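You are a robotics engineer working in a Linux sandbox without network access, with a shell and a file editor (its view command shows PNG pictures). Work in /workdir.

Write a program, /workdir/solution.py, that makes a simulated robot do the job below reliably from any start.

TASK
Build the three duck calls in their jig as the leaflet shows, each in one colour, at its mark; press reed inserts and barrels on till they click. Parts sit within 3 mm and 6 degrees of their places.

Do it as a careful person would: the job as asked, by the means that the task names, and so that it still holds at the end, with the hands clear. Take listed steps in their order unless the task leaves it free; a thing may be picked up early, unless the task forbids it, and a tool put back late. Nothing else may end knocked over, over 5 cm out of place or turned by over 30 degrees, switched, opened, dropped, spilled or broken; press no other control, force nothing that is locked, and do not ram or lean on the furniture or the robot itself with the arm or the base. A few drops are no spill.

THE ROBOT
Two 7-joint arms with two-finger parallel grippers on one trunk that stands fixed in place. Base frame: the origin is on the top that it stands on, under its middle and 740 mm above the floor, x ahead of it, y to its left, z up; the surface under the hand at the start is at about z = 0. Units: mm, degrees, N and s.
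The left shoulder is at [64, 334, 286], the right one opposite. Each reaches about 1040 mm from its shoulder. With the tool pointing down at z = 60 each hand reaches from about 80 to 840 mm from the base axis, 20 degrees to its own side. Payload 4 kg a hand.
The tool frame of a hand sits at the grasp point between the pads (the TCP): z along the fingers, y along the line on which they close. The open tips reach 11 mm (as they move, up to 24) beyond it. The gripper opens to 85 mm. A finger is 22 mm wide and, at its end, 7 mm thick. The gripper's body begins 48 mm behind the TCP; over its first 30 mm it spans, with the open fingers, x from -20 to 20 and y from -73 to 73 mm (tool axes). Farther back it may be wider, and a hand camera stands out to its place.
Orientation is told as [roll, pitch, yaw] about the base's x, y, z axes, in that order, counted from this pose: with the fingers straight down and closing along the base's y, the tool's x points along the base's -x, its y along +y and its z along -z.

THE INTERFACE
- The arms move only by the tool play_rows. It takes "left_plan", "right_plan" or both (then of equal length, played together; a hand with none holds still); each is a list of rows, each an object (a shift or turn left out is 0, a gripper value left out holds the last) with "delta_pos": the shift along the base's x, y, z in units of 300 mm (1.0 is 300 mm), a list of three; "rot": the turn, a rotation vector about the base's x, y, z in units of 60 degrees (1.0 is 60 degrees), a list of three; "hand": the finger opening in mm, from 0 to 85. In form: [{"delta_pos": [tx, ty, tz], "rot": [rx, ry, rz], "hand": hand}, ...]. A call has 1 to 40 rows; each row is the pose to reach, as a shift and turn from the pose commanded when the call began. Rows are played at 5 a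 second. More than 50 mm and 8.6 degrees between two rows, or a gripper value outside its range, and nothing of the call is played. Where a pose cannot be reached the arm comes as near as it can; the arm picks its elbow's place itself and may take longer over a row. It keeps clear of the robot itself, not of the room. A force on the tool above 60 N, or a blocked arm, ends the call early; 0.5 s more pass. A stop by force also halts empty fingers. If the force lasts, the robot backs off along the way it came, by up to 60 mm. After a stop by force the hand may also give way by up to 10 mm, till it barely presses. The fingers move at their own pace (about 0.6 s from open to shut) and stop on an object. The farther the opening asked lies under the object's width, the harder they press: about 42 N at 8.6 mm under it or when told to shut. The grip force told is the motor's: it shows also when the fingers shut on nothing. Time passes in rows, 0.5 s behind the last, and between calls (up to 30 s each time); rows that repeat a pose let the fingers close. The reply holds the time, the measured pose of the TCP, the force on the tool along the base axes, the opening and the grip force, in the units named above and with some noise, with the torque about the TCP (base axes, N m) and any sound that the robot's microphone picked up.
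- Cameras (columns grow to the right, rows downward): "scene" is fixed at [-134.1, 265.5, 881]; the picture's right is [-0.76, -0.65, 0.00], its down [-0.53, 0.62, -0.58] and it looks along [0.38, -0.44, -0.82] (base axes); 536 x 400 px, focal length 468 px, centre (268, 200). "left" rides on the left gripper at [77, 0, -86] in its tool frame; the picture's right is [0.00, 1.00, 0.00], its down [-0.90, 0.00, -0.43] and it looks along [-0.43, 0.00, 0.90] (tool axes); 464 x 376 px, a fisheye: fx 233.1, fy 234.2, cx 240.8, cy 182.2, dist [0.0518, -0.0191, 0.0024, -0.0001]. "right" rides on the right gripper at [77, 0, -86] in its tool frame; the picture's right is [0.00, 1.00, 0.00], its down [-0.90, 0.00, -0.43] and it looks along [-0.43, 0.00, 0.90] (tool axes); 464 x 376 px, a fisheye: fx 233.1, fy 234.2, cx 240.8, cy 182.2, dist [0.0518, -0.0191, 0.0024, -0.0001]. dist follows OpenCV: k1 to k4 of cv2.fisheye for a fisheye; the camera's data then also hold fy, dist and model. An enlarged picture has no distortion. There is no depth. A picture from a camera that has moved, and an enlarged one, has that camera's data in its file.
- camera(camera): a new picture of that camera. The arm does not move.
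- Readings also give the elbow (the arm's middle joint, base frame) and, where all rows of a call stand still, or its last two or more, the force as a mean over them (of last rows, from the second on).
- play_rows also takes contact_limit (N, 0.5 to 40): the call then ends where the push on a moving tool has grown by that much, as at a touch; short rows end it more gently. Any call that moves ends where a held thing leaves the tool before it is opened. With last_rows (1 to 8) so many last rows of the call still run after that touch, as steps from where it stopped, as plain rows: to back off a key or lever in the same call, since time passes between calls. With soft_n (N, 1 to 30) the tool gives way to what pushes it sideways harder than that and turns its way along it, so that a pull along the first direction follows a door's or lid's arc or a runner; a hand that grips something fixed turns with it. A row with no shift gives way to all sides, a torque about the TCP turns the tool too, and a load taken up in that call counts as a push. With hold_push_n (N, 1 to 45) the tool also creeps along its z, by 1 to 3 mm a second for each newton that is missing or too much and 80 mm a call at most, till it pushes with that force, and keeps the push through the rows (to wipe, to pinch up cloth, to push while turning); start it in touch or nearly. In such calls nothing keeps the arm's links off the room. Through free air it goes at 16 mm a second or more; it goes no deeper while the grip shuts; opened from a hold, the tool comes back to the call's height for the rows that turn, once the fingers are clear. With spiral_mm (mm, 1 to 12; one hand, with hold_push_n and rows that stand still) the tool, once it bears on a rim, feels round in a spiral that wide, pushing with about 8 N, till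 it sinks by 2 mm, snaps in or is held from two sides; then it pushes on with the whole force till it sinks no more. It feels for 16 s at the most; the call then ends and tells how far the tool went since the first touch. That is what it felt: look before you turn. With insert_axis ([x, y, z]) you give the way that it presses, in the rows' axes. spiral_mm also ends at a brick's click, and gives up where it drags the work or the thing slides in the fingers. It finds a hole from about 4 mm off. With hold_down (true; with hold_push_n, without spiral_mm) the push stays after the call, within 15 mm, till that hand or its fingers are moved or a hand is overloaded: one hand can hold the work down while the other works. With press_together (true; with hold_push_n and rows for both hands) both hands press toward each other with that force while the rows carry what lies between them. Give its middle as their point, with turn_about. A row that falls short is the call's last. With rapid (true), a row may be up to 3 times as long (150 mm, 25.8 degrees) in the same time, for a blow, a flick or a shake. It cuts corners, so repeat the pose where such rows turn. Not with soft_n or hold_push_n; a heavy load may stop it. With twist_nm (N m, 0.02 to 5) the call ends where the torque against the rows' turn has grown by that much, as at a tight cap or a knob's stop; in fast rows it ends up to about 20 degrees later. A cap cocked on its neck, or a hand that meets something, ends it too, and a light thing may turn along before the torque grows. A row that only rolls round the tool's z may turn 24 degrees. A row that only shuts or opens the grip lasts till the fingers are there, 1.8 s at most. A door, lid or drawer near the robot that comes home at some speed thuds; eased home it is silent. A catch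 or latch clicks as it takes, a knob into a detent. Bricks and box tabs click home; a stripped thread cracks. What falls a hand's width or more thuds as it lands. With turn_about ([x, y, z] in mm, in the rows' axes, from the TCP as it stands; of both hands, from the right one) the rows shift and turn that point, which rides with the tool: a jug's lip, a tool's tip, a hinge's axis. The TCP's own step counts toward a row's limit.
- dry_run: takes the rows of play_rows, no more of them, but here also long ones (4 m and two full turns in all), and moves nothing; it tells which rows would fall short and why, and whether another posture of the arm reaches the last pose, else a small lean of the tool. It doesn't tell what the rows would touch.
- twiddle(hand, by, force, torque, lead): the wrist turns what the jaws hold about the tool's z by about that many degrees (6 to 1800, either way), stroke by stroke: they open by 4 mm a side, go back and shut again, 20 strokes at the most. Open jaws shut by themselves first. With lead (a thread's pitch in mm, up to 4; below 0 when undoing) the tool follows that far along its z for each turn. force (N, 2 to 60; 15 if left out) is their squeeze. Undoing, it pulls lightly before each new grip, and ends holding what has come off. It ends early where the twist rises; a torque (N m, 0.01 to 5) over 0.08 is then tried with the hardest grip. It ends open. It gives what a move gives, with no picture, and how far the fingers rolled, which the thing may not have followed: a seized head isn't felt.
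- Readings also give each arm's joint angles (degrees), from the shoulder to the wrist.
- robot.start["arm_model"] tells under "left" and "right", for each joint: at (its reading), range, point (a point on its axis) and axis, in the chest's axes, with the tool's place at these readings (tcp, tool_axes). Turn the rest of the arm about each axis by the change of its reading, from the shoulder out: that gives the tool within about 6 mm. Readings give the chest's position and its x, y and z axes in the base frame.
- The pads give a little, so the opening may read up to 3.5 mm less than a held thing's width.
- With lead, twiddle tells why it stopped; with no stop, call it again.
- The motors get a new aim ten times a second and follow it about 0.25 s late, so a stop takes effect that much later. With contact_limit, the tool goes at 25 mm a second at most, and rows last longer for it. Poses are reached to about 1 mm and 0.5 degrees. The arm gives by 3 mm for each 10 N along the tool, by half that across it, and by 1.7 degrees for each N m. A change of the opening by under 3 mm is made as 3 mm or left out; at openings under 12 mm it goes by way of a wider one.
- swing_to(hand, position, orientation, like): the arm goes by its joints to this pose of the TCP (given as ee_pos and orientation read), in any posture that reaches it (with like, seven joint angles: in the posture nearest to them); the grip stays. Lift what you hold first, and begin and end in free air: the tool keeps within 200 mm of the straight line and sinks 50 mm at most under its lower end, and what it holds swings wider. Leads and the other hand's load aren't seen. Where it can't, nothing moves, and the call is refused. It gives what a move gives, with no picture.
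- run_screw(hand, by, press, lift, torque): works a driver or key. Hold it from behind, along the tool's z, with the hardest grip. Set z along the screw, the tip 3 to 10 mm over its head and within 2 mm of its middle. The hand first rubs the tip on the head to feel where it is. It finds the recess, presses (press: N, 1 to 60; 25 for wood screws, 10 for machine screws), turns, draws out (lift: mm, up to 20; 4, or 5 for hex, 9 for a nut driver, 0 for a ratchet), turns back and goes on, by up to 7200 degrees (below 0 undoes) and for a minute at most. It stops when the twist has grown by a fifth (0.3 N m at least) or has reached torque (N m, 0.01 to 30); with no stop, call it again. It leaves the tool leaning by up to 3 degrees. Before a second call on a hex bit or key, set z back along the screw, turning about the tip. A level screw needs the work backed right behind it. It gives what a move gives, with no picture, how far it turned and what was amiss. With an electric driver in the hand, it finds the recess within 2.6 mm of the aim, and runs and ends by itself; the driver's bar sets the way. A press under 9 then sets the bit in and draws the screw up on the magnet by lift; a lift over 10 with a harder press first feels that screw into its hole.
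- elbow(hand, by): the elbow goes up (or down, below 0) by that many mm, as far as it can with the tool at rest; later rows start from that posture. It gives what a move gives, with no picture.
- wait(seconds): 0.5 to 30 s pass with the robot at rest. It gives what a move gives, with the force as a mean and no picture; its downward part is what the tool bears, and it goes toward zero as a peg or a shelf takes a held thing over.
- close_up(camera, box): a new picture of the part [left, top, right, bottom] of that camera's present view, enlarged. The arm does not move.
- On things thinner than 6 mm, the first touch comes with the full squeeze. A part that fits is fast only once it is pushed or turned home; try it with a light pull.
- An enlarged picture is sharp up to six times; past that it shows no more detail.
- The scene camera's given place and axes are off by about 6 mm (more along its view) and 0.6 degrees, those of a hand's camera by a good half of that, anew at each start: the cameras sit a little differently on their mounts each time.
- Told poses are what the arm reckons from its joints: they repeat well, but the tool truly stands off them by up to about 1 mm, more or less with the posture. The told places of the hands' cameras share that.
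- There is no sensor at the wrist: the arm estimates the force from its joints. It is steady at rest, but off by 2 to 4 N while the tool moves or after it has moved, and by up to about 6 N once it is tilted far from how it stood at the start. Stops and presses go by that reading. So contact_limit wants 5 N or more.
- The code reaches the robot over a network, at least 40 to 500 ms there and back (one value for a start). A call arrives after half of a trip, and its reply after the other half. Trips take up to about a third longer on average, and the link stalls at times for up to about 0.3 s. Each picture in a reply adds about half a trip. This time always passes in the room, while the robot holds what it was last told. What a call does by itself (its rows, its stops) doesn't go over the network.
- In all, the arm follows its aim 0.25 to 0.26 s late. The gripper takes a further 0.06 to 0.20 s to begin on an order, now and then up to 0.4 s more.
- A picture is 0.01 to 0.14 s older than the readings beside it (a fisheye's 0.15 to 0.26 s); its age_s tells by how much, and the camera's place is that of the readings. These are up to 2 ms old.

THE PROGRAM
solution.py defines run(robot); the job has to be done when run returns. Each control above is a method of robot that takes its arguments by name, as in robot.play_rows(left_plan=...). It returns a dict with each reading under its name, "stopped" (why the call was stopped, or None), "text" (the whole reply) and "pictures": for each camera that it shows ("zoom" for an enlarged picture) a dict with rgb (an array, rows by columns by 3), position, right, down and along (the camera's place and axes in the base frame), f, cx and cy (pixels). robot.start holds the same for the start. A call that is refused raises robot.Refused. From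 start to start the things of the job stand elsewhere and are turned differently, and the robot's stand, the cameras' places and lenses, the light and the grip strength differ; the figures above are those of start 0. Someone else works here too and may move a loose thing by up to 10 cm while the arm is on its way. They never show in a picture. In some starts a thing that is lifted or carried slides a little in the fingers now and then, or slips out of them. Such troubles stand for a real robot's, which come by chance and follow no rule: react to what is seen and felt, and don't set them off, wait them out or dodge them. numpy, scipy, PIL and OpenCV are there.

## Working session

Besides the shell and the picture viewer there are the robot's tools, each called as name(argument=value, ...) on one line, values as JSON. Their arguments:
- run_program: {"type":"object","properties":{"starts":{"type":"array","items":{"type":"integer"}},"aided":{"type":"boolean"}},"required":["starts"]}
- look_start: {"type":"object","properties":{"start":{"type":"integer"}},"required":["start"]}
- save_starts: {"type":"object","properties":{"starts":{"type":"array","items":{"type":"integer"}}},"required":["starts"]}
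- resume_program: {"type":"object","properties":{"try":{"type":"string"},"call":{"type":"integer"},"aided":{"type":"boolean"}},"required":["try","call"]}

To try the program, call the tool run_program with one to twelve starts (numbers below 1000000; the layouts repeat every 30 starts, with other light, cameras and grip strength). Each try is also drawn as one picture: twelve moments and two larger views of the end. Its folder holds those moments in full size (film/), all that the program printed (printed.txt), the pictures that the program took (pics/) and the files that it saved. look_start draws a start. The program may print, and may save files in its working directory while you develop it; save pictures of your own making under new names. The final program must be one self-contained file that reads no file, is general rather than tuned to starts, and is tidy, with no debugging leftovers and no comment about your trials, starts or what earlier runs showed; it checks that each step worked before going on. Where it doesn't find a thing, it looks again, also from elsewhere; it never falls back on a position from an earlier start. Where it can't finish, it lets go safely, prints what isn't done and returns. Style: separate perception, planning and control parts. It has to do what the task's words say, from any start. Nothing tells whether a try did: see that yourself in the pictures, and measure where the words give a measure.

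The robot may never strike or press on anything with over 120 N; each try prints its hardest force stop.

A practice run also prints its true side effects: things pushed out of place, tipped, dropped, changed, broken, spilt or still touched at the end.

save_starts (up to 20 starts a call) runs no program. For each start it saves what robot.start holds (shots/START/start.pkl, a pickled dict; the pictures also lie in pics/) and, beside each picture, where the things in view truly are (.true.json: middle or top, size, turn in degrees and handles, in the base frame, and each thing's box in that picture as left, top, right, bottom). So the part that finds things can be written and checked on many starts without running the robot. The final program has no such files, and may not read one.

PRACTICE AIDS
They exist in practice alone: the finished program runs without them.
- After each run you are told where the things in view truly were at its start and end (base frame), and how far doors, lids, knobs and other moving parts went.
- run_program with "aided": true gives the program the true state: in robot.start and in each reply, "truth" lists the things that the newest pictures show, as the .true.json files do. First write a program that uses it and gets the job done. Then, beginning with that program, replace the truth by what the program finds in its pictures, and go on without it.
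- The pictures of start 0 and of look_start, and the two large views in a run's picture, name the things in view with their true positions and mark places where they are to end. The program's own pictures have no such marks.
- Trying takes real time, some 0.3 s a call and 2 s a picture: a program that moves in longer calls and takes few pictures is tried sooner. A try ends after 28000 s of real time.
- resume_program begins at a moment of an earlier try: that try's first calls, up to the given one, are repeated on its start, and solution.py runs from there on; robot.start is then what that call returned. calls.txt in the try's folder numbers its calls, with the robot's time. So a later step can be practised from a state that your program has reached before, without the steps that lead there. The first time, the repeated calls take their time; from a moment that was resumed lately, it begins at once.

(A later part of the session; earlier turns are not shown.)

```bash
cd /workdir; cat src/g_job.py
```

```text
# ======================================================================================
# Control: getting about and looking
# ======================================================================================

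STATIONS = ((230, 500, -90), (310, 330, 90), (230, 40, 90), (400, 190, -90))
MORE_STATIONS = ((90, 590, -30), (430, 500, -120), (200, 180, 170), (470, 60, 120))
TILES = [(x, y, x + 130, y + 130) for y in (2, 112) for x in (56, 176, 296)]


class Rig:
    """Both arms with their cameras."""

    def __init__(self, robot, scene):
        self.link = Link(robot)
        self.hands = {side: Hand(side, self.link) for side in SIDES}
        self.arms = {side: ArmModel(side, robot.start) for side in SIDES}
        self.cameras = {side: Camera(side, robot.start) for side in SIDES}
        self.planner = Planner(self.arms, scene)

    def rise(self, hand):
        if origin(hand.pose)[2] < HIGH - 5:
            hand.go(self.arms[hand.side].raised(hand.pose, HIGH), rest=0)

    def swing(self, side, posture):
        """Go to a posture high over the table, in swings short enough to stay near their chords."""
        hand, arm = self.hands[side], self.arms[side]
        if np.linalg.norm(origin(hand.pose) - origin(arm.pose(posture))) < 4 and np.abs(hand.posture - posture).max() < 12:
            return
        self.rise(hand)
        start = hand.posture
        count = int(np.abs(posture - start)[:6].max() / 60) + 1
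        for t in np.arange(1, count + 1) / count:
            q = start + t * (posture - start)
            pose = arm.pose(q)
            hand.swing(at_height(pose, max(origin(pose)[2], HIGH)), q)

    def travel(self, side, posture):
        """Bring one arm to a posture, with the other out of its way. Returns its hand."""
        for other in SIDES:
            if other != side:
                self.swing(other, self.planner.parked[other])
        self.rise(self.hands[side])
        if self.planner.swing_room(side, posture, self.hands[side].posture) < 0:
            self.swing(side, self.planner.parked[side])
        self.swing(side, posture)
        return self.hands[side]

    def park(self):
        for hand in self.hands.values():
            self.rise(hand)
        for side in sorted(SIDES, key=lambda side: -origin(self.hands[side].pose)[1] * self.arms[side].outward):
            self.swing(side, self.planner.parked[side])

    def robot_spheres(self):
        rods = [rod for side in SIDES for rod in self.arms[side].rods(self.hands[side].posture)[:4]]
        centres, radii = rod_spheres([*MAST, *rods])
        for hand in self.hands.values():
            spheres = hand_spheres(hand.opening)
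            centres, radii = np.vstack([centres, placed(hand.pose, spheres[:, :3])]), np.r_[radii, spheres[:, 3]]
        return centres, radii

    def look(self, hand, points, tag=""):
        """An enlarged view of the points."""
        camera = self.cameras[hand.side]
        return View(camera, hand.pose, [hand.zoom(camera.box(hand.pose, points))], self.robot_spheres())

    def survey(self, stations):
        """Wide views of the table from high up, with each hand in turn."""
        views = []
        for side in SIDES:
            outward, camera, shots = self.arms[side].outward, self.cameras[side], []
            for x, y, yaw in stations:
                hand = self.travel(side, self.planner.hover_posture(side, tool_pose((x, y * outward, HIGH), yaw=yaw * outward)))
                hand.set_fingers(85)
                shots.append((hand.pose, [hand.zoom(box) for box in TILES], self.robot_spheres()))
            if camera.table is None:
                camera.learn_table([picture for _, pictures, _ in shots for picture in pictures])
            views += [View(camera, *shot) for shot in shots]
        return views

    def study(self, *regions, sides=SIDES, tag=""):
        """For each region (a set of points), close views from two sides and two heights."""
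        place, views = np.vstack(regions).mean(0), [[] for _ in regions]
        options = {side: self.planner.viewpoints(side, place) for side in sides}
        side = min(options, key=lambda side: options[side][0])
        for posture, poses in options[side][1]:
            hand = self.travel(side, posture)
            for pose in poses:
                hand.go(pose, opening=85, rest=2)
                for seen, points in zip(views, regions):
                    seen.append(self.look(hand, points, tag))
        return views


class Stocktaker:
    """Keeps the scene up to date."""

    def __init__(self, rig, scene):
        self.rig, self.scene = rig, scene
        self.calibrated = False

    def calibrate_cameras(self):
        """View the jig and the shut fingers with each hand, and fit the cameras to that."""
        jig, seen = self.scene.jig, []
        for side, hand in self.rig.hands.items():
            views, = self.rig.study(placed(jig.pose, JIG.corners), sides=[side], tag="jig")
            hand.set_fingers(0)
            fingers = Thing("fingers", FINGER_FACES, hand.pose)
            finger_view = self.rig.look(hand, placed(fingers.pose, FINGER_FACES.corners), "fingers")
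            pose = calibrate(self.rig.cameras[side], jig, views, fingers, finger_view)
            if pose is None:
                self.scene.jig = None
                raise Trouble(f"the {side} camera's views of the jig don't agree")
            seen.append(pose)
        mean = blend(*seen, 0.5)
        jig.pose = shift(origin(mean) * (1, 1, 0)) @ turn(Z, heading(mean[:3, 0]))
        self.calibrated = True

    def examine(self, part, place):
        """Look closely for a part at a place. If it isn't there, it is left without a pose."""
        reach = part.shape.length / 2 + 22
        views, = self.rig.study(place + lattice((-reach, reach), (-reach, reach), (-reach / 3, reach / 3)), tag="study " + part.name)
        part.pose = None
        if views and self.scene.examine(views, part, place):
            self.scene.adopt(part)

    def track_down(self, part, views):
        """Examine a part where it seems to be, and then wherever else the views suggest."""
        if part.pose is not None:
            self.examine(part, part.middle)
        if part.pose is None:
            for place in self.scene.likely_places(views, part):
                self.examine(part, place)
                if part.pose is not None:
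                    break

    def take_stock(self, doubted=()):
        """Find everything anew, with a close look at the doubted parts; look from more places for what doesn't show."""
        scene, views = self.scene, []
        for stations in (STATIONS, MORE_STATIONS):
            views += self.rig.survey(stations)
            scene.find_leaflet(views)
            if scene.leaflet and not scene.jig:
                scene.find_jig(views)
            if not scene.jig:
                continue
            scene.find_parts(views)
            if not self.calibrated:
                self.calibrate_cameras()
                scene.find_parts(views)
            if scene.block and any(part.kind is INSERT for part in scene.loose):
                scene.read_block(*self.rig.study(placed(scene.block.pose, BLOCK.corners * (1, 1, 3.7)), tag="block"))
            for part in scene.loose:
                if part.pose is None or part in doubted:
                    self.track_down(part, views)
            if all(part.pose is not None for part in scene.parts):
                return
        if not scene.jig:
            raise Trouble("the jig or the leaflet wasn't found")

    def check(self, kind):
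        """Measure the calls' top parts of one kind. Returns those that aren't home after all."""
        parts = [call[-1] for call in self.scene.calls.values() if call and call[-1].kind is kind]
        regions = [placed(part.pose, kind.shape.middle + 1.4 * (kind.shape.corners - kind.shape.middle)) for part in parts]
        for part, views in zip(parts, self.rig.study(*regions, tag="check") if parts else []):
            self.scene.verify(views, part)
        return [part for part in parts if part in self.scene.loose]


# ======================================================================================
# Control: handling one part
# ======================================================================================

HOVER = 45.0
TOUCH = 9.0
SEATING = 15.0
PRESS = 40.0
FEELING = (((0, 0),),  # where to try after each look: along the pads, and across them
           ((0, 0), (1.6, 0), (-1.6, 0)),
           ((0, 0), (3.2, 0), (-3.2, 0), (0, 1.6), (0, -1.6), (4.8, 0), (-4.8, 0), (2, 1.6), (-2, 1.6), (2, -1.6), (-2, -1.6)))


class Errand:
    """One hand takes one part along a plan."""

    def __init__(self, rig, scene, part, plan):
        self.rig, self.scene, self.part, self.plan = rig, scene, part, plan
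        self.kind, self.hand = part.kind, rig.hands[plan.side]
        self.held = None      # the part's pose in the tool frame
        self.taken_at = None  # the tool's pose at the grasp
        self.backed = True    # the part stands on something, so the fingers may open
        self.touched = False  # a touch has told how high it is

    @property
    def pose(self):
        return self.hand.pose @ self.held

    @property
    def rest(self):
        """How far above home the part is."""
        return origin(self.pose)[2] - self.kind.home

    @property
    def holding(self):
        return abs(self.hand.opening - self.plan.hold.width) < 2.5

    def tool_for(self, pose):
        return pose @ inverse(self.held)

    def require_hold(self):
        if not self.holding:
            raise Trouble(f"the {self.part.name} isn't between the fingers")

    def perform(self, action):
        """Go to the part and act on it. Whatever happens, the hand ends empty and clear of it."""
        self.rig.travel(self.plan.side, self.plan.posture)
        self.locate()
        try:
            action(self)
        except Trouble:
            if not self.backed and self.holding:
                self.put_back()
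            raise
        finally:
            self.let_go()

    def locate(self):
        """Hover over the part and look at it till the hand stands right."""
        part = self.part
        for _ in range(3):
            before = part.pose
            self.hand.go(backed_off(part.pose @ self.plan.grip), opening=self.plan.hold.opening, rest=2)
            points = placed(part.pose, part.shape.corners)
            view = self.rig.look(self.hand, np.vstack([points + (9, 9, 0), points - (9, 9, 0)]), "pick")
            if not self.scene.find_near(view, part) or np.linalg.norm(rotvec_between(before, part.pose)) > 20:
                break
            if np.linalg.norm(origin(part.pose) - origin(before)) < 6:
                return
        raise Trouble(f"the {part.name} isn't where it was")

    def grasp(self):
        hand, part = self.hand, self.part
        grasp = part.pose @ self.plan.grip
        hand.tare()
        for stage in (backed_off(grasp, 45), backed_off(grasp, 8), grasp):
            if hand.move(stage, step=10, contact_limit=8)["stopped"] and np.linalg.norm(origin(hand.pose - grasp)) > 2:
                raise Trouble(f"the fingers met something on the way to the {part.name}")
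        hand.set_fingers(self.plan.hold.width + 4)
        hand.set_fingers(0)
        note("grip", hand.opening, origin(hand.pose) - origin(grasp), hand.push)
        self.require_hold()
        part.pose = shift(-hand.pose[:3, 1] * local(hand.pose, part.middle)[1]) @ part.pose
        self.held, self.taken_at = inverse(hand.pose) @ part.pose, hand.pose

    def carry(self):
        hand, route = self.hand, self.plan.route
        self.backed = False
        hand.go(shift(25 * Z) @ hand.pose, step=10, rest=0)
        hand.go(at_height(hand.pose, origin(route[0])[2]), *route[1:], step=28, rest=0)
        self.require_hold()

    def set_down(self, tool):
        """Lower the tool from above to a pose at which the part should touch down."""
        self.hand.go(at_height(tool, origin(self.hand.pose)[2]), shift(15 * Z) @ tool, step=15)
        self.hand.tare()
        self.hand.move(shift(-4 * Z) @ tool, step=3, contact_limit=6)
        self.backed = True

    def put_back(self):
        hand, route = self.hand, self.plan.route
        nearest = np.argmin(np.linalg.norm(origin(route - hand.pose), axis=1) + np.linalg.norm(rotvec_between(route, hand.pose), axis=1))
        hand.go(at_height(hand.pose, origin(route[0])[2]), *route[nearest::-1], step=28)
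        self.set_down(self.taken_at)

    def let_go(self):
        hand = self.hand
        for _ in range(4):
            if np.linalg.norm(hand.push) < 5 or not self.holding:
                break
            hand.nudge(hand.push * (GIVE / 2, GIVE / 2, GIVE) * 0.9)
        hand.set_fingers(max(self.plan.hold.opening, min(hand.opening + 8, 85)))
        hand.go(backed_off(hand.pose), step=15, rest=2)

    def sight(self):
        """From above the goal, see how the part sits in the hand. Returns the goal as this hand sees it."""
        hand, part, goal = self.hand, self.part, self.plan.goal
        hand.go(self.tool_for(at_height(goal, self.kind.entry + HOVER)), step=15, rest=2)
        self.require_hold()
        part.pose = self.pose
        ring = circle(origin(goal) * (1, 1, 0) + 22 * Z, 50, 8)[0]
        view = self.rig.look(hand, np.vstack([placed(part.pose, part.shape.corners), ring]), "hover")
        part.pose = fit_held(view, part, hand.pose, hand.opening, self.touched)
        self.held = inverse(hand.pose) @ part.pose
        return self.scene.seen_goal(view, goal)

    def lower(self, goal):
        """Lower the part into its call, as far as it goes without pressing."""
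        hand, kind = self.hand, self.kind
        hand.go(self.tool_for(at_height(goal, kind.entry + 15)), step=12)
        for height in (9, 3):
            hand.nudge(origin(at_height(goal, kind.entry + height) - self.pose) * (0.6, 0.6, 1))
        hand.tare()
        way = (origin(goal - self.pose) + kind.tight * Z) * (0.5, 0.5, 1)
        hand.move(shift(way) @ hand.pose, step=3, contact_limit=7)
        note("lowered", origin(self.pose - goal), hand.push)

    def press(self, depth):
        """Push the part down till it clicks or stops, at most till it is depth above home."""
        hand, kind, link = self.hand, self.kind, self.rig.link
        link.clicked = False
        for _ in range(50):
            limit = PRESS if kind.clicks and self.rest < kind.tight else TOUCH
            if hand.push[2] > (SEATING if link.clicked else limit) or self.rest < depth or not self.holding:
                break
            hand.nudge(-2 * Z)
        self.part.pressed |= link.clicked or hand.push[2] > PRESS
        note("pressed", origin(self.pose - self.plan.goal), hand.push, link.clicked)
        self.require_hold()
        self.backed = link.clicked or self.rest < max(kind.tight - 3, 3.5, depth + 3)

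    def heed_touch(self):
        """The ledge that the part stands on tells how far it has slid in the fingers."""
        foot = origin(self.pose)[2]
        slid = min((foot - ledge for ledge in self.kind.ledges), key=lambda slid: abs(slid - 1))
        self.touched = -6 < slid < 12
        if self.touched:
            self.held = inverse(self.hand.pose) @ shift(-slid * Z) @ self.pose

    def put_on(self, depth=-8.0):
        """Carry the part to its call and put it on; where it meets a rim, look again and feel around."""
        if self.held is None:
            self.grasp()
        self.carry()
        for offsets in FEELING:
            goal = self.sight()
            for offset in offsets:
                self.lower(shift(level_axes(self.hand.pose)[:3, :2] @ offset) @ goal)
                self.press(depth)
                if self.backed:
                    return
            self.heed_touch()
        raise Trouble(f"the {self.part.name} doesn't go on")

    def stand_on(self):
        """Put the part on only till it stands in its call."""
        self.put_on(self.kind.tight - 1)

    def press_home(self):
        """Turn a part that stands in its call to face the right way, and press it home."""
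        self.grasp()
        foot = origin(self.pose)
        turned = [*(self.plan.route[1:] @ self.held), self.plan.goal]
        self.hand.go(*(self.tool_for(moved_to(pose, foot)) for pose in turned))
        self.hand.tare()
        self.press(-8.0)
        if not self.backed:
            self.put_on()

    def lay_down(self):
        self.grasp()
        self.carry()
        self.set_down(self.tool_for(self.plan.goal))

    def stroke(self):
        hand, touch = self.hand, self.part.pose @ self.plan.grip
        hand.go(backed_off(touch, 20), shift(8 * Z) @ touch, step=12)
        hand.tare()
        if not hand.move(shift(-6 * Z) @ touch, step=2, contact_limit=5)["stopped"]:
            raise Trouble(f"the {self.part.name} isn't under the fingertips")
        hand.nudge(-1.5 * Z)
        note("roll", origin(hand.pose - touch), hand.push)
        hand.move(shift(origin(self.plan.route[1] - self.plan.route[0])) @ hand.pose, step=3, rest=2)
        note("rolled", origin(hand.pose - touch), hand.push)
        hand.go(shift(10 * Z) @ hand.pose, step=3)


# ======================================================================================
# Control: the job
# ======================================================================================

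STEPS = 10    # errands for one part, before the other calls get their turn
TROUBLES = 3  # the same for errands that go wrong in a row
ROUNDS = 4


class Job:
    def __init__(self, robot):
        self.scene = Scene()
        self.rig = Rig(robot, self.scene)
        self.stocktaker = Stocktaker(self.rig, self.scene)
        self.up_to_date = False
        self.doubted = []

    def waiting(self, kind):
        """The colours of the calls whose next part is of this kind."""
        return [colour for colour, call in self.scene.calls.items() if len(call) == KINDS.index(kind)]

    def candidates(self, kind, colour):
        """The loose parts that can go on a call next, the nearest first."""
        parts = [part for part in self.scene.loose if part.kind is kind and part.colour in (colour, "brass") and part.pose is not None]
        return sorted(parts, key=lambda part: np.linalg.norm(part.middle - origin(self.scene.home(kind, colour))))

    def options(self, part, colour, variety, stuck):
        """Errands that bring a part nearer to its place: a plan or None, and what is done.

        The most direct comes first, unless the job is stuck there.
        """
        planner, kind, home = self.rig.planner, part.kind, self.scene.home(part.kind, colour)
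        goals = home[None] if kind.keyed and part.upright else home @ turn(Z, np.arange(0, 360, 30.0))
        if kind.clicks and self.scene.place_of(part):
            yield from ((planner.transfer(part, goals, awkward, variety), Errand.press_home) for awkward in (False, True))
            return
        action = Errand.stand_on if kind.keyed and not part.upright else Errand.put_on
        direct = planner.transfer(part, goals, False, variety), action
        if not stuck:
            yield direct
        if not (part.upright and part.kind is INSERT):
            yield planner.detour(part, goals, variety), Errand.lay_down
        yield direct
        if not part.upright:
            yield planner.way_out(part, goals), Errand.stroke
        yield planner.transfer(part, goals, True, variety), action

    def advance(self, kind, colour, variety, stuck):
        """Bring a call's next part home, or nearer to it. Returns whether there was a way."""
        options = ((part, *option) for part in self.candidates(kind, colour) for option in self.options(part, colour, variety, stuck))
        part, plan, action = next((option for option in options if option[1]), (None,) * 3)
        if plan is None:
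            note("TROUBLE no way", kind.name, colour, len(self.candidates(kind, colour)))
            return False
        self.doubted = [other for other in self.scene.loose if other.name == part.name]
        note("==", part.name, plan.side, plan.cost, action.__name__, tool_angles(part.pose @ plan.grip), tool_angles(plan.goal @ plan.grip))
        errand = Errand(self.rig, self.scene, part, plan)
        errand.perform(action)
        part.pose = plan.goal
        if action in (Errand.put_on, Errand.press_home):
            if self.scene.shows(self.rig.look(errand.hand, placed(part.pose, part.shape.corners * 1.3), "done"), part):
                self.scene.adopt(part)
            if part in self.scene.loose:
                raise Trouble(f"the {part.name} isn't home")
        else:
            self.stocktaker.examine(part, part.middle)
            if part.pose is None:
                raise Trouble(f"the {part.name} isn't where it was left")
        return True

    def build(self, kind, colour, patience):
        """Give a call its next part; after any trouble, take stock and try again."""
        troubles = 0
        for _ in range(STEPS):
            try:
                if not self.up_to_date:
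                    self.stocktaker.take_stock(self.doubted)
                    self.up_to_date = True
                if colour not in self.waiting(kind) or troubles == TROUBLES:
                    return
                if not self.advance(kind, colour, variety=2.0 * (troubles + patience), stuck=troubles == TROUBLES - 1):
                    return
                troubles = 0
            except Trouble as trouble:
                print(f"{colour} call: {trouble}")
                note("TROUBLE", self.rig.link.readings["clock"], trouble)
                self.up_to_date, troubles = False, min(troubles + 1, TROUBLES)

    def stage(self, kind):
        """One step of the leaflet, for all the calls that are ready for it."""
        for patience in range(ROUNDS):
            for colour in self.waiting(kind):
                self.build(kind, colour, patience)
            self.doubted = self.stocktaker.check(kind)
            if not self.waiting(kind):
                return
            note("TROUBLE check", [p.name for p in self.doubted])
            self.up_to_date = False

    def work(self):
        try:
            self.rig.park()
            for kind in KINDS:
                self.stage(kind)
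            self.rig.park()
        except Trouble as trouble:
            print(trouble)
        for colour, call in self.scene.calls.items():
            if len(call) < len(KINDS):
                print(f"Not done: the {colour} call lacks its {', '.join(kind.name for kind in KINDS[len(call):])}.")


def run(robot):
    Job(robot).work()
```

```bash
cd /workdir; cat src/e_planning.py
```

```text
# ======================================================================================
# Planning
# ======================================================================================

HIGH = 350.0
BACK_OFF = 65.0
TIP_PAST_AXIS = 8.0
PALM_ROOM = 55.0  # how far a part may reach from the grip towards the palm
SWIVELS = np.array([0.0, -20, 20, -40, 40])
MIN_SLACK = 7.0
SHUT = Hold(0, 0, 0)
ROLLS = ((8, 32), (2, 20), (-4, 10))  # how far behind a part's top the fingertips touch it, and their stroke


@dataclass
class Transfer:
    """How one hand takes a part to its goal."""
    side: str
    posture: np.ndarray  # at the entry, high above the part
    grip: np.ndarray     # the tool's pose in the part's frame
    route: np.ndarray    # tool poses from above the part to above its goal
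    goal: np.ndarray     # the part's pose at the end
    hold: Hold
    cost: float


def grip_poses(part, hold, spin, lean):
    """The tool's poses in a part's frame: spun about the part's axis, and leaning from it about the closing line."""
    kind, cos, sin = part.kind, np.abs(np.cos(np.radians(lean))), np.abs(np.sin(np.radians(lean)))
    under_palm = kind.shape.length - (PALM_ROOM - kind.shape.radius * sin) / np.maximum(cos, 1e-3)
    height = np.maximum(hold.floor + TIP_PAST_AXIS * cos + PAD_HALF_WIDTH * sin, under_palm * (np.abs(lean) < 90))
    grips = (shift(height[:, None] * Z) @ tool_pose(np.zeros(3), pitch=lean, yaw=spin)
             @ shift((TIP_PAST_AXIS - fingertip(hold.width)) * Z))
    if part.upright:
        return grips
    # Where the table is in the way, the pads' lowest corners take the part, nearer to its foot.
    excess = np.maximum(TIP_PAST_AXIS * sin + PAD_HALF_WIDTH * cos + 1.5 - kind.lying[0], 0)
    return shift(excess[:, None] * (part.pose[2, :3] - 2 * Z)) @ grips


def backed_off(pose, distance=BACK_OFF):
    return pose @ shift(-distance * Z)


def legs(poses, counts):
    """Straight paths through stacks of poses; the first pose is left out."""
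    return np.stack([blend(a, b, t) for a, b, n in zip(poses, poses[1:], counts) for t in np.arange(1, n + 1) / n], 1)


def routes(first, last, spin, pivot, curved, steps=12):
    """Paths from first to last that turn the tool by spin, straight or in an arc about pivot."""
    a, b = origin(first) - pivot, origin(last) - pivot
    sweep = np.where(curved, wrap(heading(b) - heading(a)), 0.0)
    b = (turn(Z, -sweep)[:, :3, :3] @ b[..., None])[..., 0]
    tilt = rotvec_between(first, turn(Z, -spin) @ last)
    return np.stack([moved_to(turn(Z, t * spin) @ twist(t * tilt) @ first,
                              pivot + (turn(Z, t * sweep)[:, :3, :3] @ (a + t * (b - a))[..., None])[..., 0])
                     for t in np.linspace(0, 1, steps + 1)], 1)


class Planner:
    """Chooses hands, grips, postures and routes that keep clear of everything known."""

    def __init__(self, arms, scene):
        self.arms, self.scene = arms, scene
        self.random = np.random.default_rng(0)
        self.parked = {side: self.hover_posture(side, tool_pose((190, 620 * arm.outward, 380), yaw=-60 * arm.outward))
                       for side, arm in arms.items()}

    def hover_posture(self, side, pose):
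        arm = self.arms[side]
        options = arm.solve(np.tile(pose, (len(SWIVELS), 1, 1)), SWIVELS)
        return options[np.argmin(np.abs(SWIVELS) / 40 + np.maximum(0, 25 - arm.slack(options)))]

    def room(self, centres, radii, rods, ignore=()):
        """The least gap between spheres and the things and rods, for each set of spheres."""
        gap = np.full(centres.shape[:-1], np.inf)
        low = centres[..., 2] - radii < 330
        for thing in self.scene.things:
            if thing not in ignore:
                gap[low] = np.minimum(gap[low], thing.distance(centres[low]))
        for start, end, radius in rods:
            gap = np.minimum(gap, rod_distance(centres, start, end, radius + 8))
        return (gap - radii).min(-1)

    def other_arm(self, side):
        other = SIDES[1 - SIDES.index(side)]
        return self.arms[other].rods(self.parked[other])

    def hand_room(self, side, poses, opening, ignore=()):
        hand = hand_spheres(opening)
        centres, radii = placed(poses, hand[:, :3]), hand[:, 3]
        rods = [*MAST, *self.other_arm(side), *self.arms[side].rods(self.parked[side])[:2]]
        table = (centres[..., 2] - radii)[..., radii > 5].min(-1) - 4
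        return np.minimum(self.room(centres, radii, rods, ignore), table)

    def link_room(self, side, q):
        centres, radii = self.arms[side].link_spheres(q)
        return self.room(centres, radii, [*MAST, *self.other_arm(side)])

    def swing_room(self, side, q, start=None):
        """The least room of the arm on its swing to each posture, from a start or from where it is parked."""
        start = self.parked[side] if start is None else start
        way = start + np.linspace(0, 1, 12)[1:-1, None] * (q[..., None, :] - start)
        poses = self.arms[side].pose(way)
        poses = at_height(poses, np.maximum(origin(poses)[..., 2], HIGH))
        return np.minimum(self.hand_room(side, poses, 85), self.link_room(side, way)).min(-1)

    def strain(self, side, q, path):
        """A cost for postures along paths: infinite where the arm can't follow."""
        arm = self.arms[side]
        slack = arm.slack(q).min(1)
        miss = np.linalg.norm(origin(arm.pose(q)) - origin(path), axis=-1).max(1)
        cost = np.maximum(0, 25 - slack) / 6 + np.maximum(0, 45 - q[..., 3].min(1)) / 10
        return np.where((slack > MIN_SLACK) & (miss < 3) & (q[..., 3].min(1) > 20), cost, np.inf)

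    @staticmethod
    def crowding(room):
        return np.where(room > 0, np.maximum(0, 16 - room) / 4, np.inf)

    def viewpoint(self, side, place, lean, yaw):
        """A cost, a high posture and the poses under it from which to see a place; or None."""
        arm = self.arms[side]
        outward = unit((place - arm.shoulder) * (1, 1, 0))
        aim = shift(place) @ twist(lean * np.cross(Z, outward)) @ tool_pose(np.zeros(3), yaw=yaw)
        high, low = (backed_off(aim, (z - place[2]) / np.cos(np.radians(lean))) @ shift(x * X)
                     for z, x in ((HIGH, 35), (max(190, place[2] + 110), 10)))
        path, q = legs([high[None], low[None]], [5]), self.hover_posture(side, high)
        cost = self.strain(side, arm.track(q[None], path), path)[0] + abs(q[2]) / 60 + abs(np.sin(np.radians(yaw))) + abs(lean) / 10
        if np.isinf(cost) or min(self.hand_room(side, high, 85), self.link_room(side, q), self.swing_room(side, q)) < 0:
            return None
        return (cost, q, [high, low]) if self.hand_room(side, path, 85).min() > 10 else (cost + 2, q, [high])

    def viewpoints(self, side, place):
        """A cost and two ways to see a place, from opposite sides if possible. The hand leans only where it has to."""
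        found = []
        for leans in ((0,), (30, -30)):
            found += [(yaw, *way) for lean in leans for yaw in np.arange(0, 360, 20.0) if (way := self.viewpoint(side, place, lean, yaw))]
            if len(found) > 3:
                break
        pairs = [(a[1] + b[1] - abs(wrap(a[0] - b[0])) / 30, [a[2:], b[2:]]) for a, b in itertools.combinations(found, 2)]
        return min(pairs, key=lambda pair: pair[0], default=(np.inf, [way[2:] for way in found]))

    @staticmethod
    def grips(part, awkward):
        """A hold, the grips there that are worth trying, and how little each is liked; awkward ones are a last resort."""
        level, hold = heading(part.pose[2, :3]), part.kind.holds[-1 if awkward and not part.upright else 0]
        hold = replace(hold, opening=hold.width + 8) if awkward else hold
        if part.upright:
            spins = (0, 180) if part.kind.keyed and not awkward else level + np.arange(0, 360, 30)
            spin, lean = np.reshape(np.meshgrid(spins, np.arange(-60, 61, 15) if awkward else np.arange(-30, 31, 15)), (2, -1))
            return hold, grip_poses(part, hold, spin, lean), np.maximum(lean / 5, -lean / 8)
        lean, flipped = np.reshape(np.meshgrid((45, 60, 75, 90, 110, 130, 145) if awkward else (35, 45, 55, 65), (0, 1)), (2, -1))
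        camera_under = np.where(flipped, lean < 90, lean > 90)
        costs = np.abs(lean - (80 if awkward else 45)) / 10 + 3 * camera_under
        return hold, grip_poses(part, hold, level + 180 * (1 - flipped), lean * (2 * flipped - 1)), costs

    def stacked_with(self, part, *poses):
        """A part, and the others on the axes of the poses: the fingers work closely around these."""
        return [part, *(thing for thing in self.scene.things if thing.kind and thing.upright and any(
            np.hypot(*origin(thing.pose - pose)[:2]) < 8 for pose in poses))]

    def approaches(self, side, part, grips, costs, opening):
        """For each way to reach the part: the grip's index, the postures at entry and grasp, and a cost."""
        arm, grasps = self.arms[side], part.pose @ grips
        above = backed_off(grasps)
        path = legs([grasps, grasps, above, arm.raised(above, HIGH)], (1, 4, 6))
        costs = costs + self.crowding(self.hand_room(side, path, opening, self.stacked_with(part, part.pose)).min(1))
        index = np.repeat(np.flatnonzero(np.isfinite(costs)), len(SWIVELS))
        if not len(index):
            return index, None, None, None
        swivel = np.resize(SWIVELS, len(index))
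        q = arm.track(arm.solve(grasps[index], swivel), path[index])
        costs = costs[index] + np.abs(swivel) / 50 + self.strain(side, q, path[index]) + self.crowding(self.link_room(side, q).min(1))
        best = np.argsort(costs)[:min(40, np.isfinite(costs).sum())]
        best = best[self.swing_room(side, q[best, -1]) > 0]
        return index[best], q[best, -1], q[best, 0], costs[best]

    def transfer(self, part, goals, awkward=False, variety=0.0):
        """The best way to bring a part to one of the goals, or None. With variety, less liked ways get their turn."""
        hold, grips, costs = self.grips(part, awkward)
        found = [self.transfer_by(side, part, goals, hold, grips, costs + self.random.uniform(0, variety, len(costs))) for side in SIDES]
        return min(filter(None, found), key=lambda plan: plan.cost, default=None)

    def resting_places(self, part):
        """Poses in which to put a part down, as it is now, on the freest spots within easy reach."""
        spots = lattice(np.arange(240, 481, 30), np.arange(-480, 481, 30), (20,))
        room = np.min([thing.distance(spots) for thing in self.scene.around(part)], axis=0)
        merit = np.minimum(room, 130) - 0.05 * np.linalg.norm(spots - part.middle, axis=1)
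        spots = spots[best_apart(part.shape, shift(spots), merit * (room > 55), 4, 90)] * (1, 1, 0)
        poses = shift(spots)[:, None] @ turn(Z, np.arange(0, 360, 30.0)) @ shift(-part.middle * (1, 1, 0)) @ settled(part)
        return poses.reshape(-1, 4, 4)

    def supposing(self, part, pose, plan):
        """The result of some planning, if a part were at another pose."""
        actual, part.pose = part.pose, pose
        result, part.pose = plan(), actual
        return result

    def detour(self, part, goals, variety=0.0):
        """A way to put a part down somewhere from where it can be brought to the goals, or None."""
        places, found = self.resting_places(part), []
        while len(places) and len(found) < 4:
            plan = self.transfer(part, places, False, variety) or self.transfer(part, places, True, variety)
            if plan is None:
                break
            onward = self.supposing(part, plan.goal, lambda: self.transfer(part, goals))
            if onward:
                found.append((-plan.cost - 2 * onward.cost, plan))
            alike = (np.linalg.norm(origin(places - plan.goal), axis=1) < 85) & (angle_between(axis_of(places), axis_of(plan.goal)) < 50)
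            places = places[~alike]
        return best_of(found)[1]

    def stroke(self, part, way, distance):
        """The best way to move a lying part under the shut fingertips, or None: it is dragged lengthwise or rolled sideways."""
        rolling = abs(way @ axis_of(part.pose)) < 0.5 and not part.kind.keyed
        strokes, yaws = (ROLLS, (0, 180)) if rolling else (((0, distance), (-3, distance - 3)), (0, 90, 180, 270))
        behind, length, yaw, lean = np.array([(*stroke, yaw, lean) for stroke in strokes for yaw in yaws for lean in (0, -20, 20, -35, 35)]).T
        tips = part.middle + part.shape.radius * Z - behind[:, None] * way
        touches = shift(tips) @ tool_pose(np.zeros(3), roll=lean, yaw=heading(way) + yaw) @ shift(-fingertip(0) * Z)
        ends = shift(length[:, None] * way) @ touches
        path = legs([touches, ends, backed_off(ends)], (8, 2))
        found = []
        for side in SIDES:
            costs = self.crowding(self.hand_room(side, path, 0, [part]).min(1)) + np.abs(lean) / 10 - length / 5
            index, entries, starts, costs = self.approaches(side, part, inverse(part.pose) @ touches, costs, 0)
            if len(index):
                q = self.arms[side].track(starts, path[index])
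                costs = costs + self.strain(side, q, path[index]) + self.crowding(self.link_room(side, q).min(1))
                best, i = costs.argmin(), index[costs.argmin()]
                goal = shift(length[i] / (2 if rolling else 1) * way) @ part.pose
                found.append(Transfer(side, entries[best], inverse(part.pose) @ touches[i], np.array([touches[i], ends[i]]), goal, SHUT, costs[best]))
        return min((plan for plan in found if np.isfinite(plan.cost)), key=lambda plan: plan.cost, default=None)

    def way_out(self, part, goals):
        """A stroke that moves a lying part towards the nearest place where it can be taken, or else has more room; or None."""
        def gap(points):
            return min(thing.distance(points).min() for thing in self.scene.around(part))

        along = unit(axis_of(part.pose) * (1, 1, 0))
        roomier = [(gap(part.middle[None]) + 5, None)]
        for distance, way in itertools.product((20, 40, 65, 100), (np.cross(Z, along), np.cross(along, Z), along, -along)):
            poses = shift(np.linspace(10, distance, 10)[:, None] * way) @ part.pose
            if gap(placed(poses, part.shape.core)) > 1 and (plan := self.stroke(part, way, distance)):
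                if self.supposing(part, poses[-1], lambda: self.transfer(part, goals) or self.detour(part, goals)):
                    return plan
                roomier.append((gap(part.at(poses[-1]).middle[None]), plan))
        return best_of(roomier)[1]

    def transfer_by(self, side, part, goals, hold, grips, costs):
        near = self.stacked_with(part, part.pose, goals[0])
        arm, kind = self.arms[side], part.kind
        index, entries, starts, costs = self.approaches(side, part, grips, costs, hold.opening)
        if not len(index):
            return None
        places = goals[None] @ grips[index][:, None]
        leaving = np.stack([places, backed_off(places, BACK_OFF / 2), backed_off(places), shift(40 * Z) @ places], 2)
        costs = costs[:, None] + self.crowding(self.hand_room(side, leaving, hold.opening, near).min(2))
        tallest = max((placed(thing.pose, thing.shape.hull)[:, 2].max() for thing in self.scene.around(part) if thing.kind), default=0)
        low = max(tallest, kind.entry) + 30
        best = None
        for curved, foot, surcharge in ((False, low, 0), (True, low, 0.3), (True, 300, 2)):
            pick, goal = np.nonzero(costs + surcharge < (best.cost if best else np.inf))
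            grasps, ends = part.pose @ grips[index[pick]], places[pick, goal]
            spin = wrap(heading(ends[:, :3, 1]) - heading(grasps[:, :3, 1]))
            both = np.r_[np.arange(len(spin)), np.flatnonzero(np.abs(spin) > 90)]
            spin = np.r_[spin, (spin - 360 * np.sign(spin))[both[len(spin):]]]
            cost = costs[pick, goal][both] + surcharge + np.abs(spin) / 240
            keep = np.argsort(cost)[:300]
            if not len(keep):
                continue
            spin, cost, (pick, goal, grasps, ends) = spin[keep], cost[keep], (v[both[keep]] for v in (pick, goal, grasps, ends))
            height = foot + origin(ends)[:, 2] - origin(goals[goal])[:, 2]
            route = routes(at_height(grasps, height), at_height(ends, height), spin, arm.shoulder * (1, 1, 0), curved)
            away = backed_off(ends)
            path = np.concatenate([legs([grasps, route[:, 0]], [5]), route[:, 1:],
                                   legs([route[:, -1], ends, away, arm.raised(away, HIGH)], (4, 2, 4))], 1)
            q = arm.track(starts[pick], path)
            cost = cost + self.strain(side, q, path)
            for i in np.argsort(cost)[:min(40, np.isfinite(cost).sum())]:
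                if best and cost[i] >= best.cost:
                    break
                grip = grips[index[pick[i]]]
                load = placed(route[i] @ inverse(grip), np.linspace(0, kind.shape.length, 5)[:, None] * Z)
                room = min(self.hand_room(side, path[i], hold.opening, near).min(), self.link_room(side, q[i]).min(),
                           self.room(load, np.full(5, kind.shape.radius), MAST, near).min())
                total = cost[i] + float(self.crowding(room)) / 2
                if total < (best.cost if best else np.inf):
                    best = Transfer(side, entries[pick[i]], grip, route[i], goals[goal[i]], hold, total)
        return best
```

```bash
cd /workdir; sed -n 1,345p src/d_perception.py
```

```text
# ======================================================================================
# Perception
# ======================================================================================

SURE = 0.9     # score of a fit that shows a part beyond doubt
LIKELY = 0.65  # score that is enough where the part is expected


def log_colour(rgb):
    """Redness, yellowness and brightness, as logarithms."""
    red, green, blue = np.log(rgb + 6.0).transpose(2, 0, 1)
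    return np.dstack([red - green, green - blue, 0.3 * red + 0.6 * green + 0.1 * blue])


def over(value, threshold, softness):
    return np.clip(0.5 + (value - threshold) / (2 * softness), 0, 1)


def tint_map(image, tint):
    """How well each pixel of a levelled image matches a tint, from 0 to 1."""
    red, yellow, bright = image.transpose(2, 0, 1)
    if tint == "green":
        return over(0.4 * np.minimum(yellow, 0.3) - red, 0.29, 0.08)
    if tint == "orange":
        return over(red - 0.12 * np.minimum(yellow, 1.2), 0.13, 0.06)
    if tint == "white":
        return over(-red, 0.11, 0.04) * over(red, -0.34, 0.06) * over(-yellow, 0.14, 0.06) * over(bright, -1.4, 0.2)
    if tint == "brass":
        return over(yellow, 0.36, 0.2) * over(red, -0.12, 0.06) * over(-red, -0.26, 0.06)
    if tint == "reed":
        return over(red, -0.3, 0.05) * over(-red, -0.06, 0.05) * over(-yellow, -0.12, 0.08)
    if tint == "cork":
        return over(red, -0.02, 0.06) * over(yellow, 0.1, 0.08)
    if tint == "pale":
        return over(-red, 0.05, 0.03) * over(red, -0.16, 0.03) * over(yellow, -0.18, 0.05) * over(bright, 0.0, 0.08)
    if tint == "dark":
        return over(-bright, 0.28, 0.15) * over(red, -0.14, 0.08)
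    return np.maximum.reduce([tint_map(image, colour) for colour in COLOURS])


class Camera:
    """A hand's camera: where it sits, and how the table looks to it."""

    def __init__(self, side, start):
        self.lens = start["pictures"][side]
        tool = tool_pose(start[f"{side}_ee_pos"], *start[f"{side}_orientation"])
        self.mount = inverse(tool) @ pose_from(self.lens["position"], [self.lens[k] for k in ("right", "down", "along")])
        self.correction = np.eye(4)
        self.table = None

    def box(self, tool, points, border=6):
        """A square part of the fisheye picture that holds the points."""
        x, y, z = local(tool @ self.mount @ self.correction, points).T
        r = np.hypot(x, y) + 1e-9
        angle = np.arctan2(r, z)
        angle = angle * np.polyval([*self.lens["dist"][::-1], 1], angle ** 2)
        pixels = np.c_[self.lens["cx"] + self.lens["f"] * angle * x / r, self.lens["cy"] + self.lens["fy"] * angle * y / r]
        size = np.array(self.lens["rgb"].shape[1::-1])
        half = np.clip(np.ptp(pixels, axis=0).max() / 2 + border, 40, 150)
        centre = np.clip((pixels.min(0) + pixels.max(0)) / 2, half, size - half)
        return np.r_[centre - half, centre + half]

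    def learn_table(self, pictures):
        """The commonest hue in pictures from high up is the table's."""
        hues = np.vstack([log_colour(cv2.resize(p["rgb"], (58, 58), interpolation=cv2.INTER_AREA).astype(np.float32))
                          .reshape(-1, 3)[:, :2] for p in pictures])
        counts, *bins = np.histogram2d(*hues.T, bins=(np.arange(0.1, 0.8, 0.02), np.arange(0.1, 1.2, 0.03)))
        peak = np.unravel_index(cv2.GaussianBlur(counts, (0, 0), 1.5).argmax(), counts.shape)
        hue = np.array([edges[i] for edges, i in zip(bins, peak)])
        for _ in range(3):
            hue = np.median(hues[(np.abs(hues - hue) < (0.08, 0.14)).all(1)], axis=0)
        self.table = hue

    def levelled(self, picture):
        """The picture in log colours relative to the table, whatever its exposure."""
        image = log_colour(cv2.GaussianBlur(picture["rgb"].astype(np.float32), (0, 0), 0.8))
        image[..., :2] -= self.table
        table = (np.abs(image[..., :2]) < (0.06, 0.12)).all(-1)
        image[..., 2] -= np.percentile(image[..., 2][table] if table.mean() > 0.04 else image[..., 2], 65)
        return image


class View:
    """One or more enlarged pictures from one place, joined into one image."""

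    def __init__(self, camera, tool, pictures, robot_spheres):
        self.camera, self.robot_spheres = camera, robot_spheres
        self.told = tool @ camera.mount
        self.focal = float(np.median([p["f"] for p in pictures])) * (1 if len(pictures) == 1 else 0.8)
        scales = [self.focal / p["f"] for p in pictures]
        lows = np.array([(-p["cx"] * k, -p["cy"] * k) for p, k in zip(pictures, scales)])
        highs = lows + [np.multiply(p["rgb"].shape[1::-1], k) for p, k in zip(pictures, scales)]
        self.centre = -lows.min(0) - 0.5
        self.size = tuple(int(v) for v in np.round(highs.max(0) - lows.min(0)))
        self.image = np.zeros((*self.size[::-1], 3), np.float32)
        self.filled = np.zeros(self.size[::-1], np.uint8)
        for picture, k, low in sorted(zip(pictures, scales, lows - lows.min(0)), key=lambda item: -item[1]):
            warp = np.c_[k * np.eye(2), low + (k - 1) / 2]
            inside = cv2.warpAffine(np.ones(picture["rgb"].shape[:2], np.uint8), warp, self.size, flags=cv2.INTER_NEAREST)
            tile = cv2.warpAffine(camera.levelled(picture), warp, self.size, borderMode=cv2.BORDER_REPLICATE)
            self.image[inside > 0], self.filled = tile[inside > 0], self.filled | inside
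        self.maps = {}

    @property
    def pose(self):
        return self.told @ self.camera.correction

    def unmasked(self):
        """The same view, for things that the robot doesn't hide."""
        view = copy.copy(self)
        view.robot_spheres = np.zeros((0, 3)), np.zeros(0)
        return view

    def without(self, things):
        """The same view, blank wherever it shows the robot or one of the things."""
        view = copy.copy(self)
        view.filled, view.maps = self.filled.copy(), {}
        centres, radii = self.robot_spheres
        balls = centres[:, None] + radii[:, None, None] * unit(lattice(*[(-1, 0, 1)] * 3))
        for points in [*balls, *(placed(thing.pose, thing.shape.hull) for thing in things)]:
            points = points[local(self.pose, points)[:, 2] > 30]
            if len(points):
                outline = cv2.convexHull(np.rint(self.project(points)).astype(np.int32))
                cv2.fillConvexPoly(view.filled, outline, 0)
                cv2.polylines(view.filled, [outline], True, 0, 7)
        return view

    def project(self, points, pose=None):
        seen = local(self.pose if pose is None else pose, points)
        return self.centre + self.focal * seen[..., :2] / np.maximum(seen[..., 2:], 1.0)

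    def read(self, image, pixels):
        """The image's values at the pixels, zero outside."""
        column, row = np.moveaxis(np.clip(np.rint(pixels), -1, self.size).astype(int), -1, 0)
        inside = (column >= 0) & (row >= 0) & (column < self.size[0]) & (row < self.size[1])
        return image[row * inside, column * inside] * inside

    def tint(self, name):
        if name not in self.maps:
            self.maps[name] = (255 * tint_map(self.image, name)).astype(np.uint8) * self.filled
        return self.maps[name]

    def hidden(self, points, things, margin, steps=30):
        """Which points are hidden by the robot, or by the things grown by the margin."""
        rays = origin(self.pose) - points
        reach = np.linalg.norm(rays, axis=-1) - 30
        rays = unit(rays)
        centres, radii = self.robot_spheres
        along = rays @ centres.T - (rays * points).sum(-1)[:, None]
        squared = (centres ** 2).sum(-1) - 2 * points @ centres.T + (points ** 2).sum(-1)[:, None]
        nearest = np.clip(along, 0, reach[:, None])
        hidden = (squared - 2 * nearest * along + nearest ** 2 < (radii + 3) ** 2).any(1)
        for thing in things:
            size = np.linalg.norm(placed(thing.pose, thing.shape.corners) - thing.middle, axis=1).max() + margin
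            closest = ((thing.middle - points) * rays).sum(-1)
            near = np.flatnonzero(np.linalg.norm(np.cross(thing.middle - points, rays), axis=-1) < size)
            t = np.clip(closest[near, None] + np.linspace(-size, size, steps), 0, reach[near, None])
            march = local(thing.pose, points[near, None] + t[..., None] * rays[near, None])
            hidden[near] |= thing.shape.depth(march).max(1, initial=-np.inf) > -margin
        return hidden


def showing(views, tint, points, doubt=0.0):
    """The mean match of the tint over groups of points (..., points, 3), in all the views together.

    doubt is a number of further views that are taken to show nothing.
    """
    total = seen = 0.0
    for view in views:
        pixels = view.project(points)
        total, seen = total + view.read(view.tint(tint), pixels).mean(-1) / 255, seen + view.read(view.filled, pixels).mean(-1)
    return total / np.maximum(seen + doubt, 0.5)


def rate(views, shape, tint, poses):
    """For each pose, how well the shape shows there: its tint inside and not around it.

    Agreement of several views counts for more.
    """
    core = placed(poses, shape.core)
    total, weight = np.zeros(len(poses)), np.zeros(len(poses))
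    for view in views:
        seen = view.read(view.filled, view.project(core)).mean(1)
        index = np.flatnonzero(seen > 0.5)
        inside = view.read(view.tint(tint), view.project(core[index])).mean(1) / 255 / seen[index]
        pixels = view.project(shape.surround(poses[index], origin(view.pose)))
        around = (view.read(view.tint(tint), pixels) / 255 + 0.4 * (1 - view.read(view.filled, pixels))).mean(2)
        total[index] += seen[index] ** 3 * inside * (1 - (around.mean(1) + around.max(1)) / 2)
        weight[index] += seen[index] ** 3
    return total / (weight + (0.5 if len(views) > 1 else 0.01))


def best_apart(shape, poses, scores, keep, apart):
    """The indices of the best poses whose middles lie apart."""
    middles, scores, best = placed(poses, shape.middle[None])[:, 0], scores.copy(), []
    while len(best) < keep and scores.max(initial=0) > 0.05:
        best.append(scores.argmax())
        scores[np.linalg.norm(middles - middles[best[-1]], axis=1) < apart] = 0
    return best


def search(rating, shape, seeds, spread, keep=4):
    """The best distinct poses near the seeds, as (score, pose); spread is in mm and in degrees."""
    scores = np.concatenate([np.zeros(0), *(rating(seeds[i:i + 8000]) for i in range(0, len(seeds), 8000))])
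    best, random = seeds[best_apart(shape, seeds, scores, keep, 25)], np.random.default_rng(0)
    if not len(best):
        return []
    for scale in (1, 1, 0.6, 0.35, 0.2):
        steps = random.normal(size=(80, 3)) * scale
        steps[0] = 0
        pivot = shift(placed(best, shape.middle[None]))
        trials = pivot @ shift(steps * (spread[0], spread[0], 0)) @ turn(Z, steps[:, 2] * spread[1]) @ inverse(pivot) @ best[:, None]
        scores = rating(trials.reshape(-1, 4, 4)).reshape(len(best), -1)
        best, scores = trials[np.arange(len(best)), scores.argmax(1)], scores.max(1)
    return [(scores[i], best[i]) for i in best_apart(shape, best, scores, keep, 12)]


def seed_poses(views, shape, tint, stances, spots):
    """The stances, with the shape's middle over those spots at which some view shows the tint."""
    seeds = []
    for stance in stances:
        middle = placed(stance, shape.middle[None])[0]
        probes = spots[:, None] + placed(stance, shape.core[::len(shape.core) // 6 + 1]) - middle * (1, 1, 0)
        likely = np.zeros(len(spots), bool)
        for view in views:
            likely |= view.read(view.tint(tint), view.project(probes)).mean(1) > 110
        seeds.append(shift(spots[likely] - middle * (1, 1, 0)) @ stance)
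    return np.concatenate(seeds)


@dataclass
class Match:
    """Edges of a model (points, in its own frame) and where they were found in one view."""
    view: View
    points: np.ndarray
    pixels: np.ndarray
    normals: np.ndarray

    def errors(self, pose, camera=None):
        return ((self.view.project(placed(pose, self.points), camera) - self.pixels) * self.normals).sum(1)


def in_sight(view, thing, points, others):
    """Which points on a thing (in its own frame) are hidden neither by itself nor by anything else."""
    towards = unit(local(thing.pose, origin(view.pose)) - points)
    free = thing.shape.depth(points[:, None] + np.geomspace(0.5, 90, 40)[:, None] * towards[:, None]).max(1) < 0.25
    return free & ~view.hidden(placed(thing.pose, points), others, 1.5, 40)


def visible_edges(view, thing, others):
    """A match whose pixels are where the view should show the thing's edges."""
    points, tangents = thing.shape.edges(local(thing.pose, origin(view.pose)))
    pixels = view.project(placed(thing.pose, points))
    along = unit(view.project(placed(thing.pose, points + 0.1 * tangents)) - pixels)
    keep = np.all([view.read(view.filled, pixels + step) for step in ((5, 5), (-5, -5))], axis=0)
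    keep &= in_sight(view, thing, points, others)
    return Match(view, points[keep], pixels[keep], along[keep][:, ::-1] * (1, -1))


def edge_profiles(match, reach):
    """How sharply the image changes across each edge point, every half pixel out to the reach."""
    across = np.arange(-reach - 0.5, reach + 0.6, 0.5)[None, :, None] * match.normals[:, None]
    profile = 0
    for slide in (-1.5, 0, 1.5):
        where = (match.pixels[:, None] + slide * match.normals[:, None, ::-1] * (1, -1) + across).astype(np.float32)
        profile = profile + cv2.remap(match.view.image, where[..., 0], where[..., 1], cv2.INTER_LINEAR) / 3
    rgb = np.exp(profile @ ((0.7, -0.3, -0.3), (0.1, 0.1, -0.9), (1, 1, 1))) * (0.65, 0.6, 0.35)
    level = np.linalg.norm(rgb.mean(1, keepdims=True), axis=2)
    return np.linalg.norm(rgb[:, 2:] - rgb[:, :-2], axis=2) / (level + 0.08)


def found_edges(match, reach):
    """The match with its pixels moved to the sharpest edge within reach; points without one are left out."""
    sharpness = edge_profiles(match, reach)
    offsets = np.arange(-reach, reach + 0.1, 0.5)
    rows = np.arange(len(sharpness))
    peak = np.clip(np.argmax(sharpness * np.exp(-0.5 * (offsets / reach) ** 2), 1), 1, len(offsets) - 2)
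    before, top, after = (sharpness[rows, peak + i] for i in (-1, 0, 1))
    offset = offsets[peak] + 0.25 * (before - after) / np.minimum(before - 2 * top + after, -1e-6)
    keep = (top > 0.022) & (top >= before) & (top >= after)
    return Match(match.view, match.points[keep], (match.pixels + offset[:, None] * match.normals)[keep], match.normals[keep])


def fit(views, thing, spread, others=(), frame=None):
    """Move a thing till its edges lie on those in the views.

    spread tells how far it may be off: three shifts and three turns, in the frame (the base's axes
    at its middle, if none). Returns its pose, the share of its edges that were found, and the matches.
    """
    frame = shift(thing.middle) if frame is None else frame
    spread = np.asarray(spread, float)
    free = np.eye(6)[spread > 0] * spread
    random = np.random.default_rng(0)

    def pose_at(x):
        step = x @ free
        return frame @ shift(step[:3]) @ twist(step[3:]) @ inverse(frame) @ thing.pose

    def expected(x):
        trial = thing.at(pose_at(x))
        return [match for match in (visible_edges(view, trial, others) for view in views) if len(match.points) > 8]

    def errors(x, matches):
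        return np.concatenate([match.errors(pose_at(x)) for match in matches])

    x = np.zeros(len(free))
    for scale in (1.0, 0.3):
        matches = expected(x)
        if not matches:
            return thing.pose, 0.0, []
        slopes = np.array([errors(x + 0.05 * step, matches) for step in np.eye(len(x))]) / 0.05
        reach = int(np.clip(2.5 * scale * np.linalg.norm(slopes, axis=0).max(), 4, 70))
        sharpness = np.vstack([edge_profiles(match, reach) for match in matches])
        sharpness = sharpness / (sharpness + 0.07)
        elite, width = np.zeros((1, len(x))), scale
        for _ in range(5):
            trials = elite[random.integers(len(elite), size=1500)] + random.normal(size=(1500, len(x))) * width
            trials[:len(elite)] = elite
            blurred = cv2.GaussianBlur(sharpness, (0, 1), max(1.0, 0.25 * reach * width / scale))
            columns = np.clip(np.rint(2 * (trials @ slopes + reach)), 0, 4 * reach).astype(int)
            merit = blurred[np.arange(len(blurred)), columns].mean(1) - 0.002 * ((x + trials) ** 2).sum(1)
            elite, width = trials[np.argsort(-merit)[:40]], width * 0.5
        x = x + elite[0]
    for reach in (3, 2):
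        wanted = expected(x)
        matches = [found_edges(match, reach) for match in wanted]
        if sum(len(match.points) for match in matches) < 12:
            return thing.pose, 0.0, []
        x = least_squares(lambda x: np.r_[errors(x, matches), np.repeat(x * 0.35, 16)], x, loss="soft_l1", f_scale=0.5, max_nfev=8).x
    count = max(sum(len(match.points) for match in wanted), 50 * len(views))
    return pose_at(x), (np.abs(errors(x, matches)) < 1).sum() / count, matches


def edge_support(views, thing, spread, others):
    """The share of a thing's edges that is found in the three views that show it best."""
    return sum(sorted(fit([view], thing, spread, others)[1] for view in views)[-3:]) / min(3, len(views))


def fit_held(view, part, tool, opening, height_known):
    """The pose of an upright part between the fingers.

    One view hardly tells a part that sits further back from one that has slid down. So small
    differences are taken for the former and large ones for the latter, unless a touch has told its height.
```

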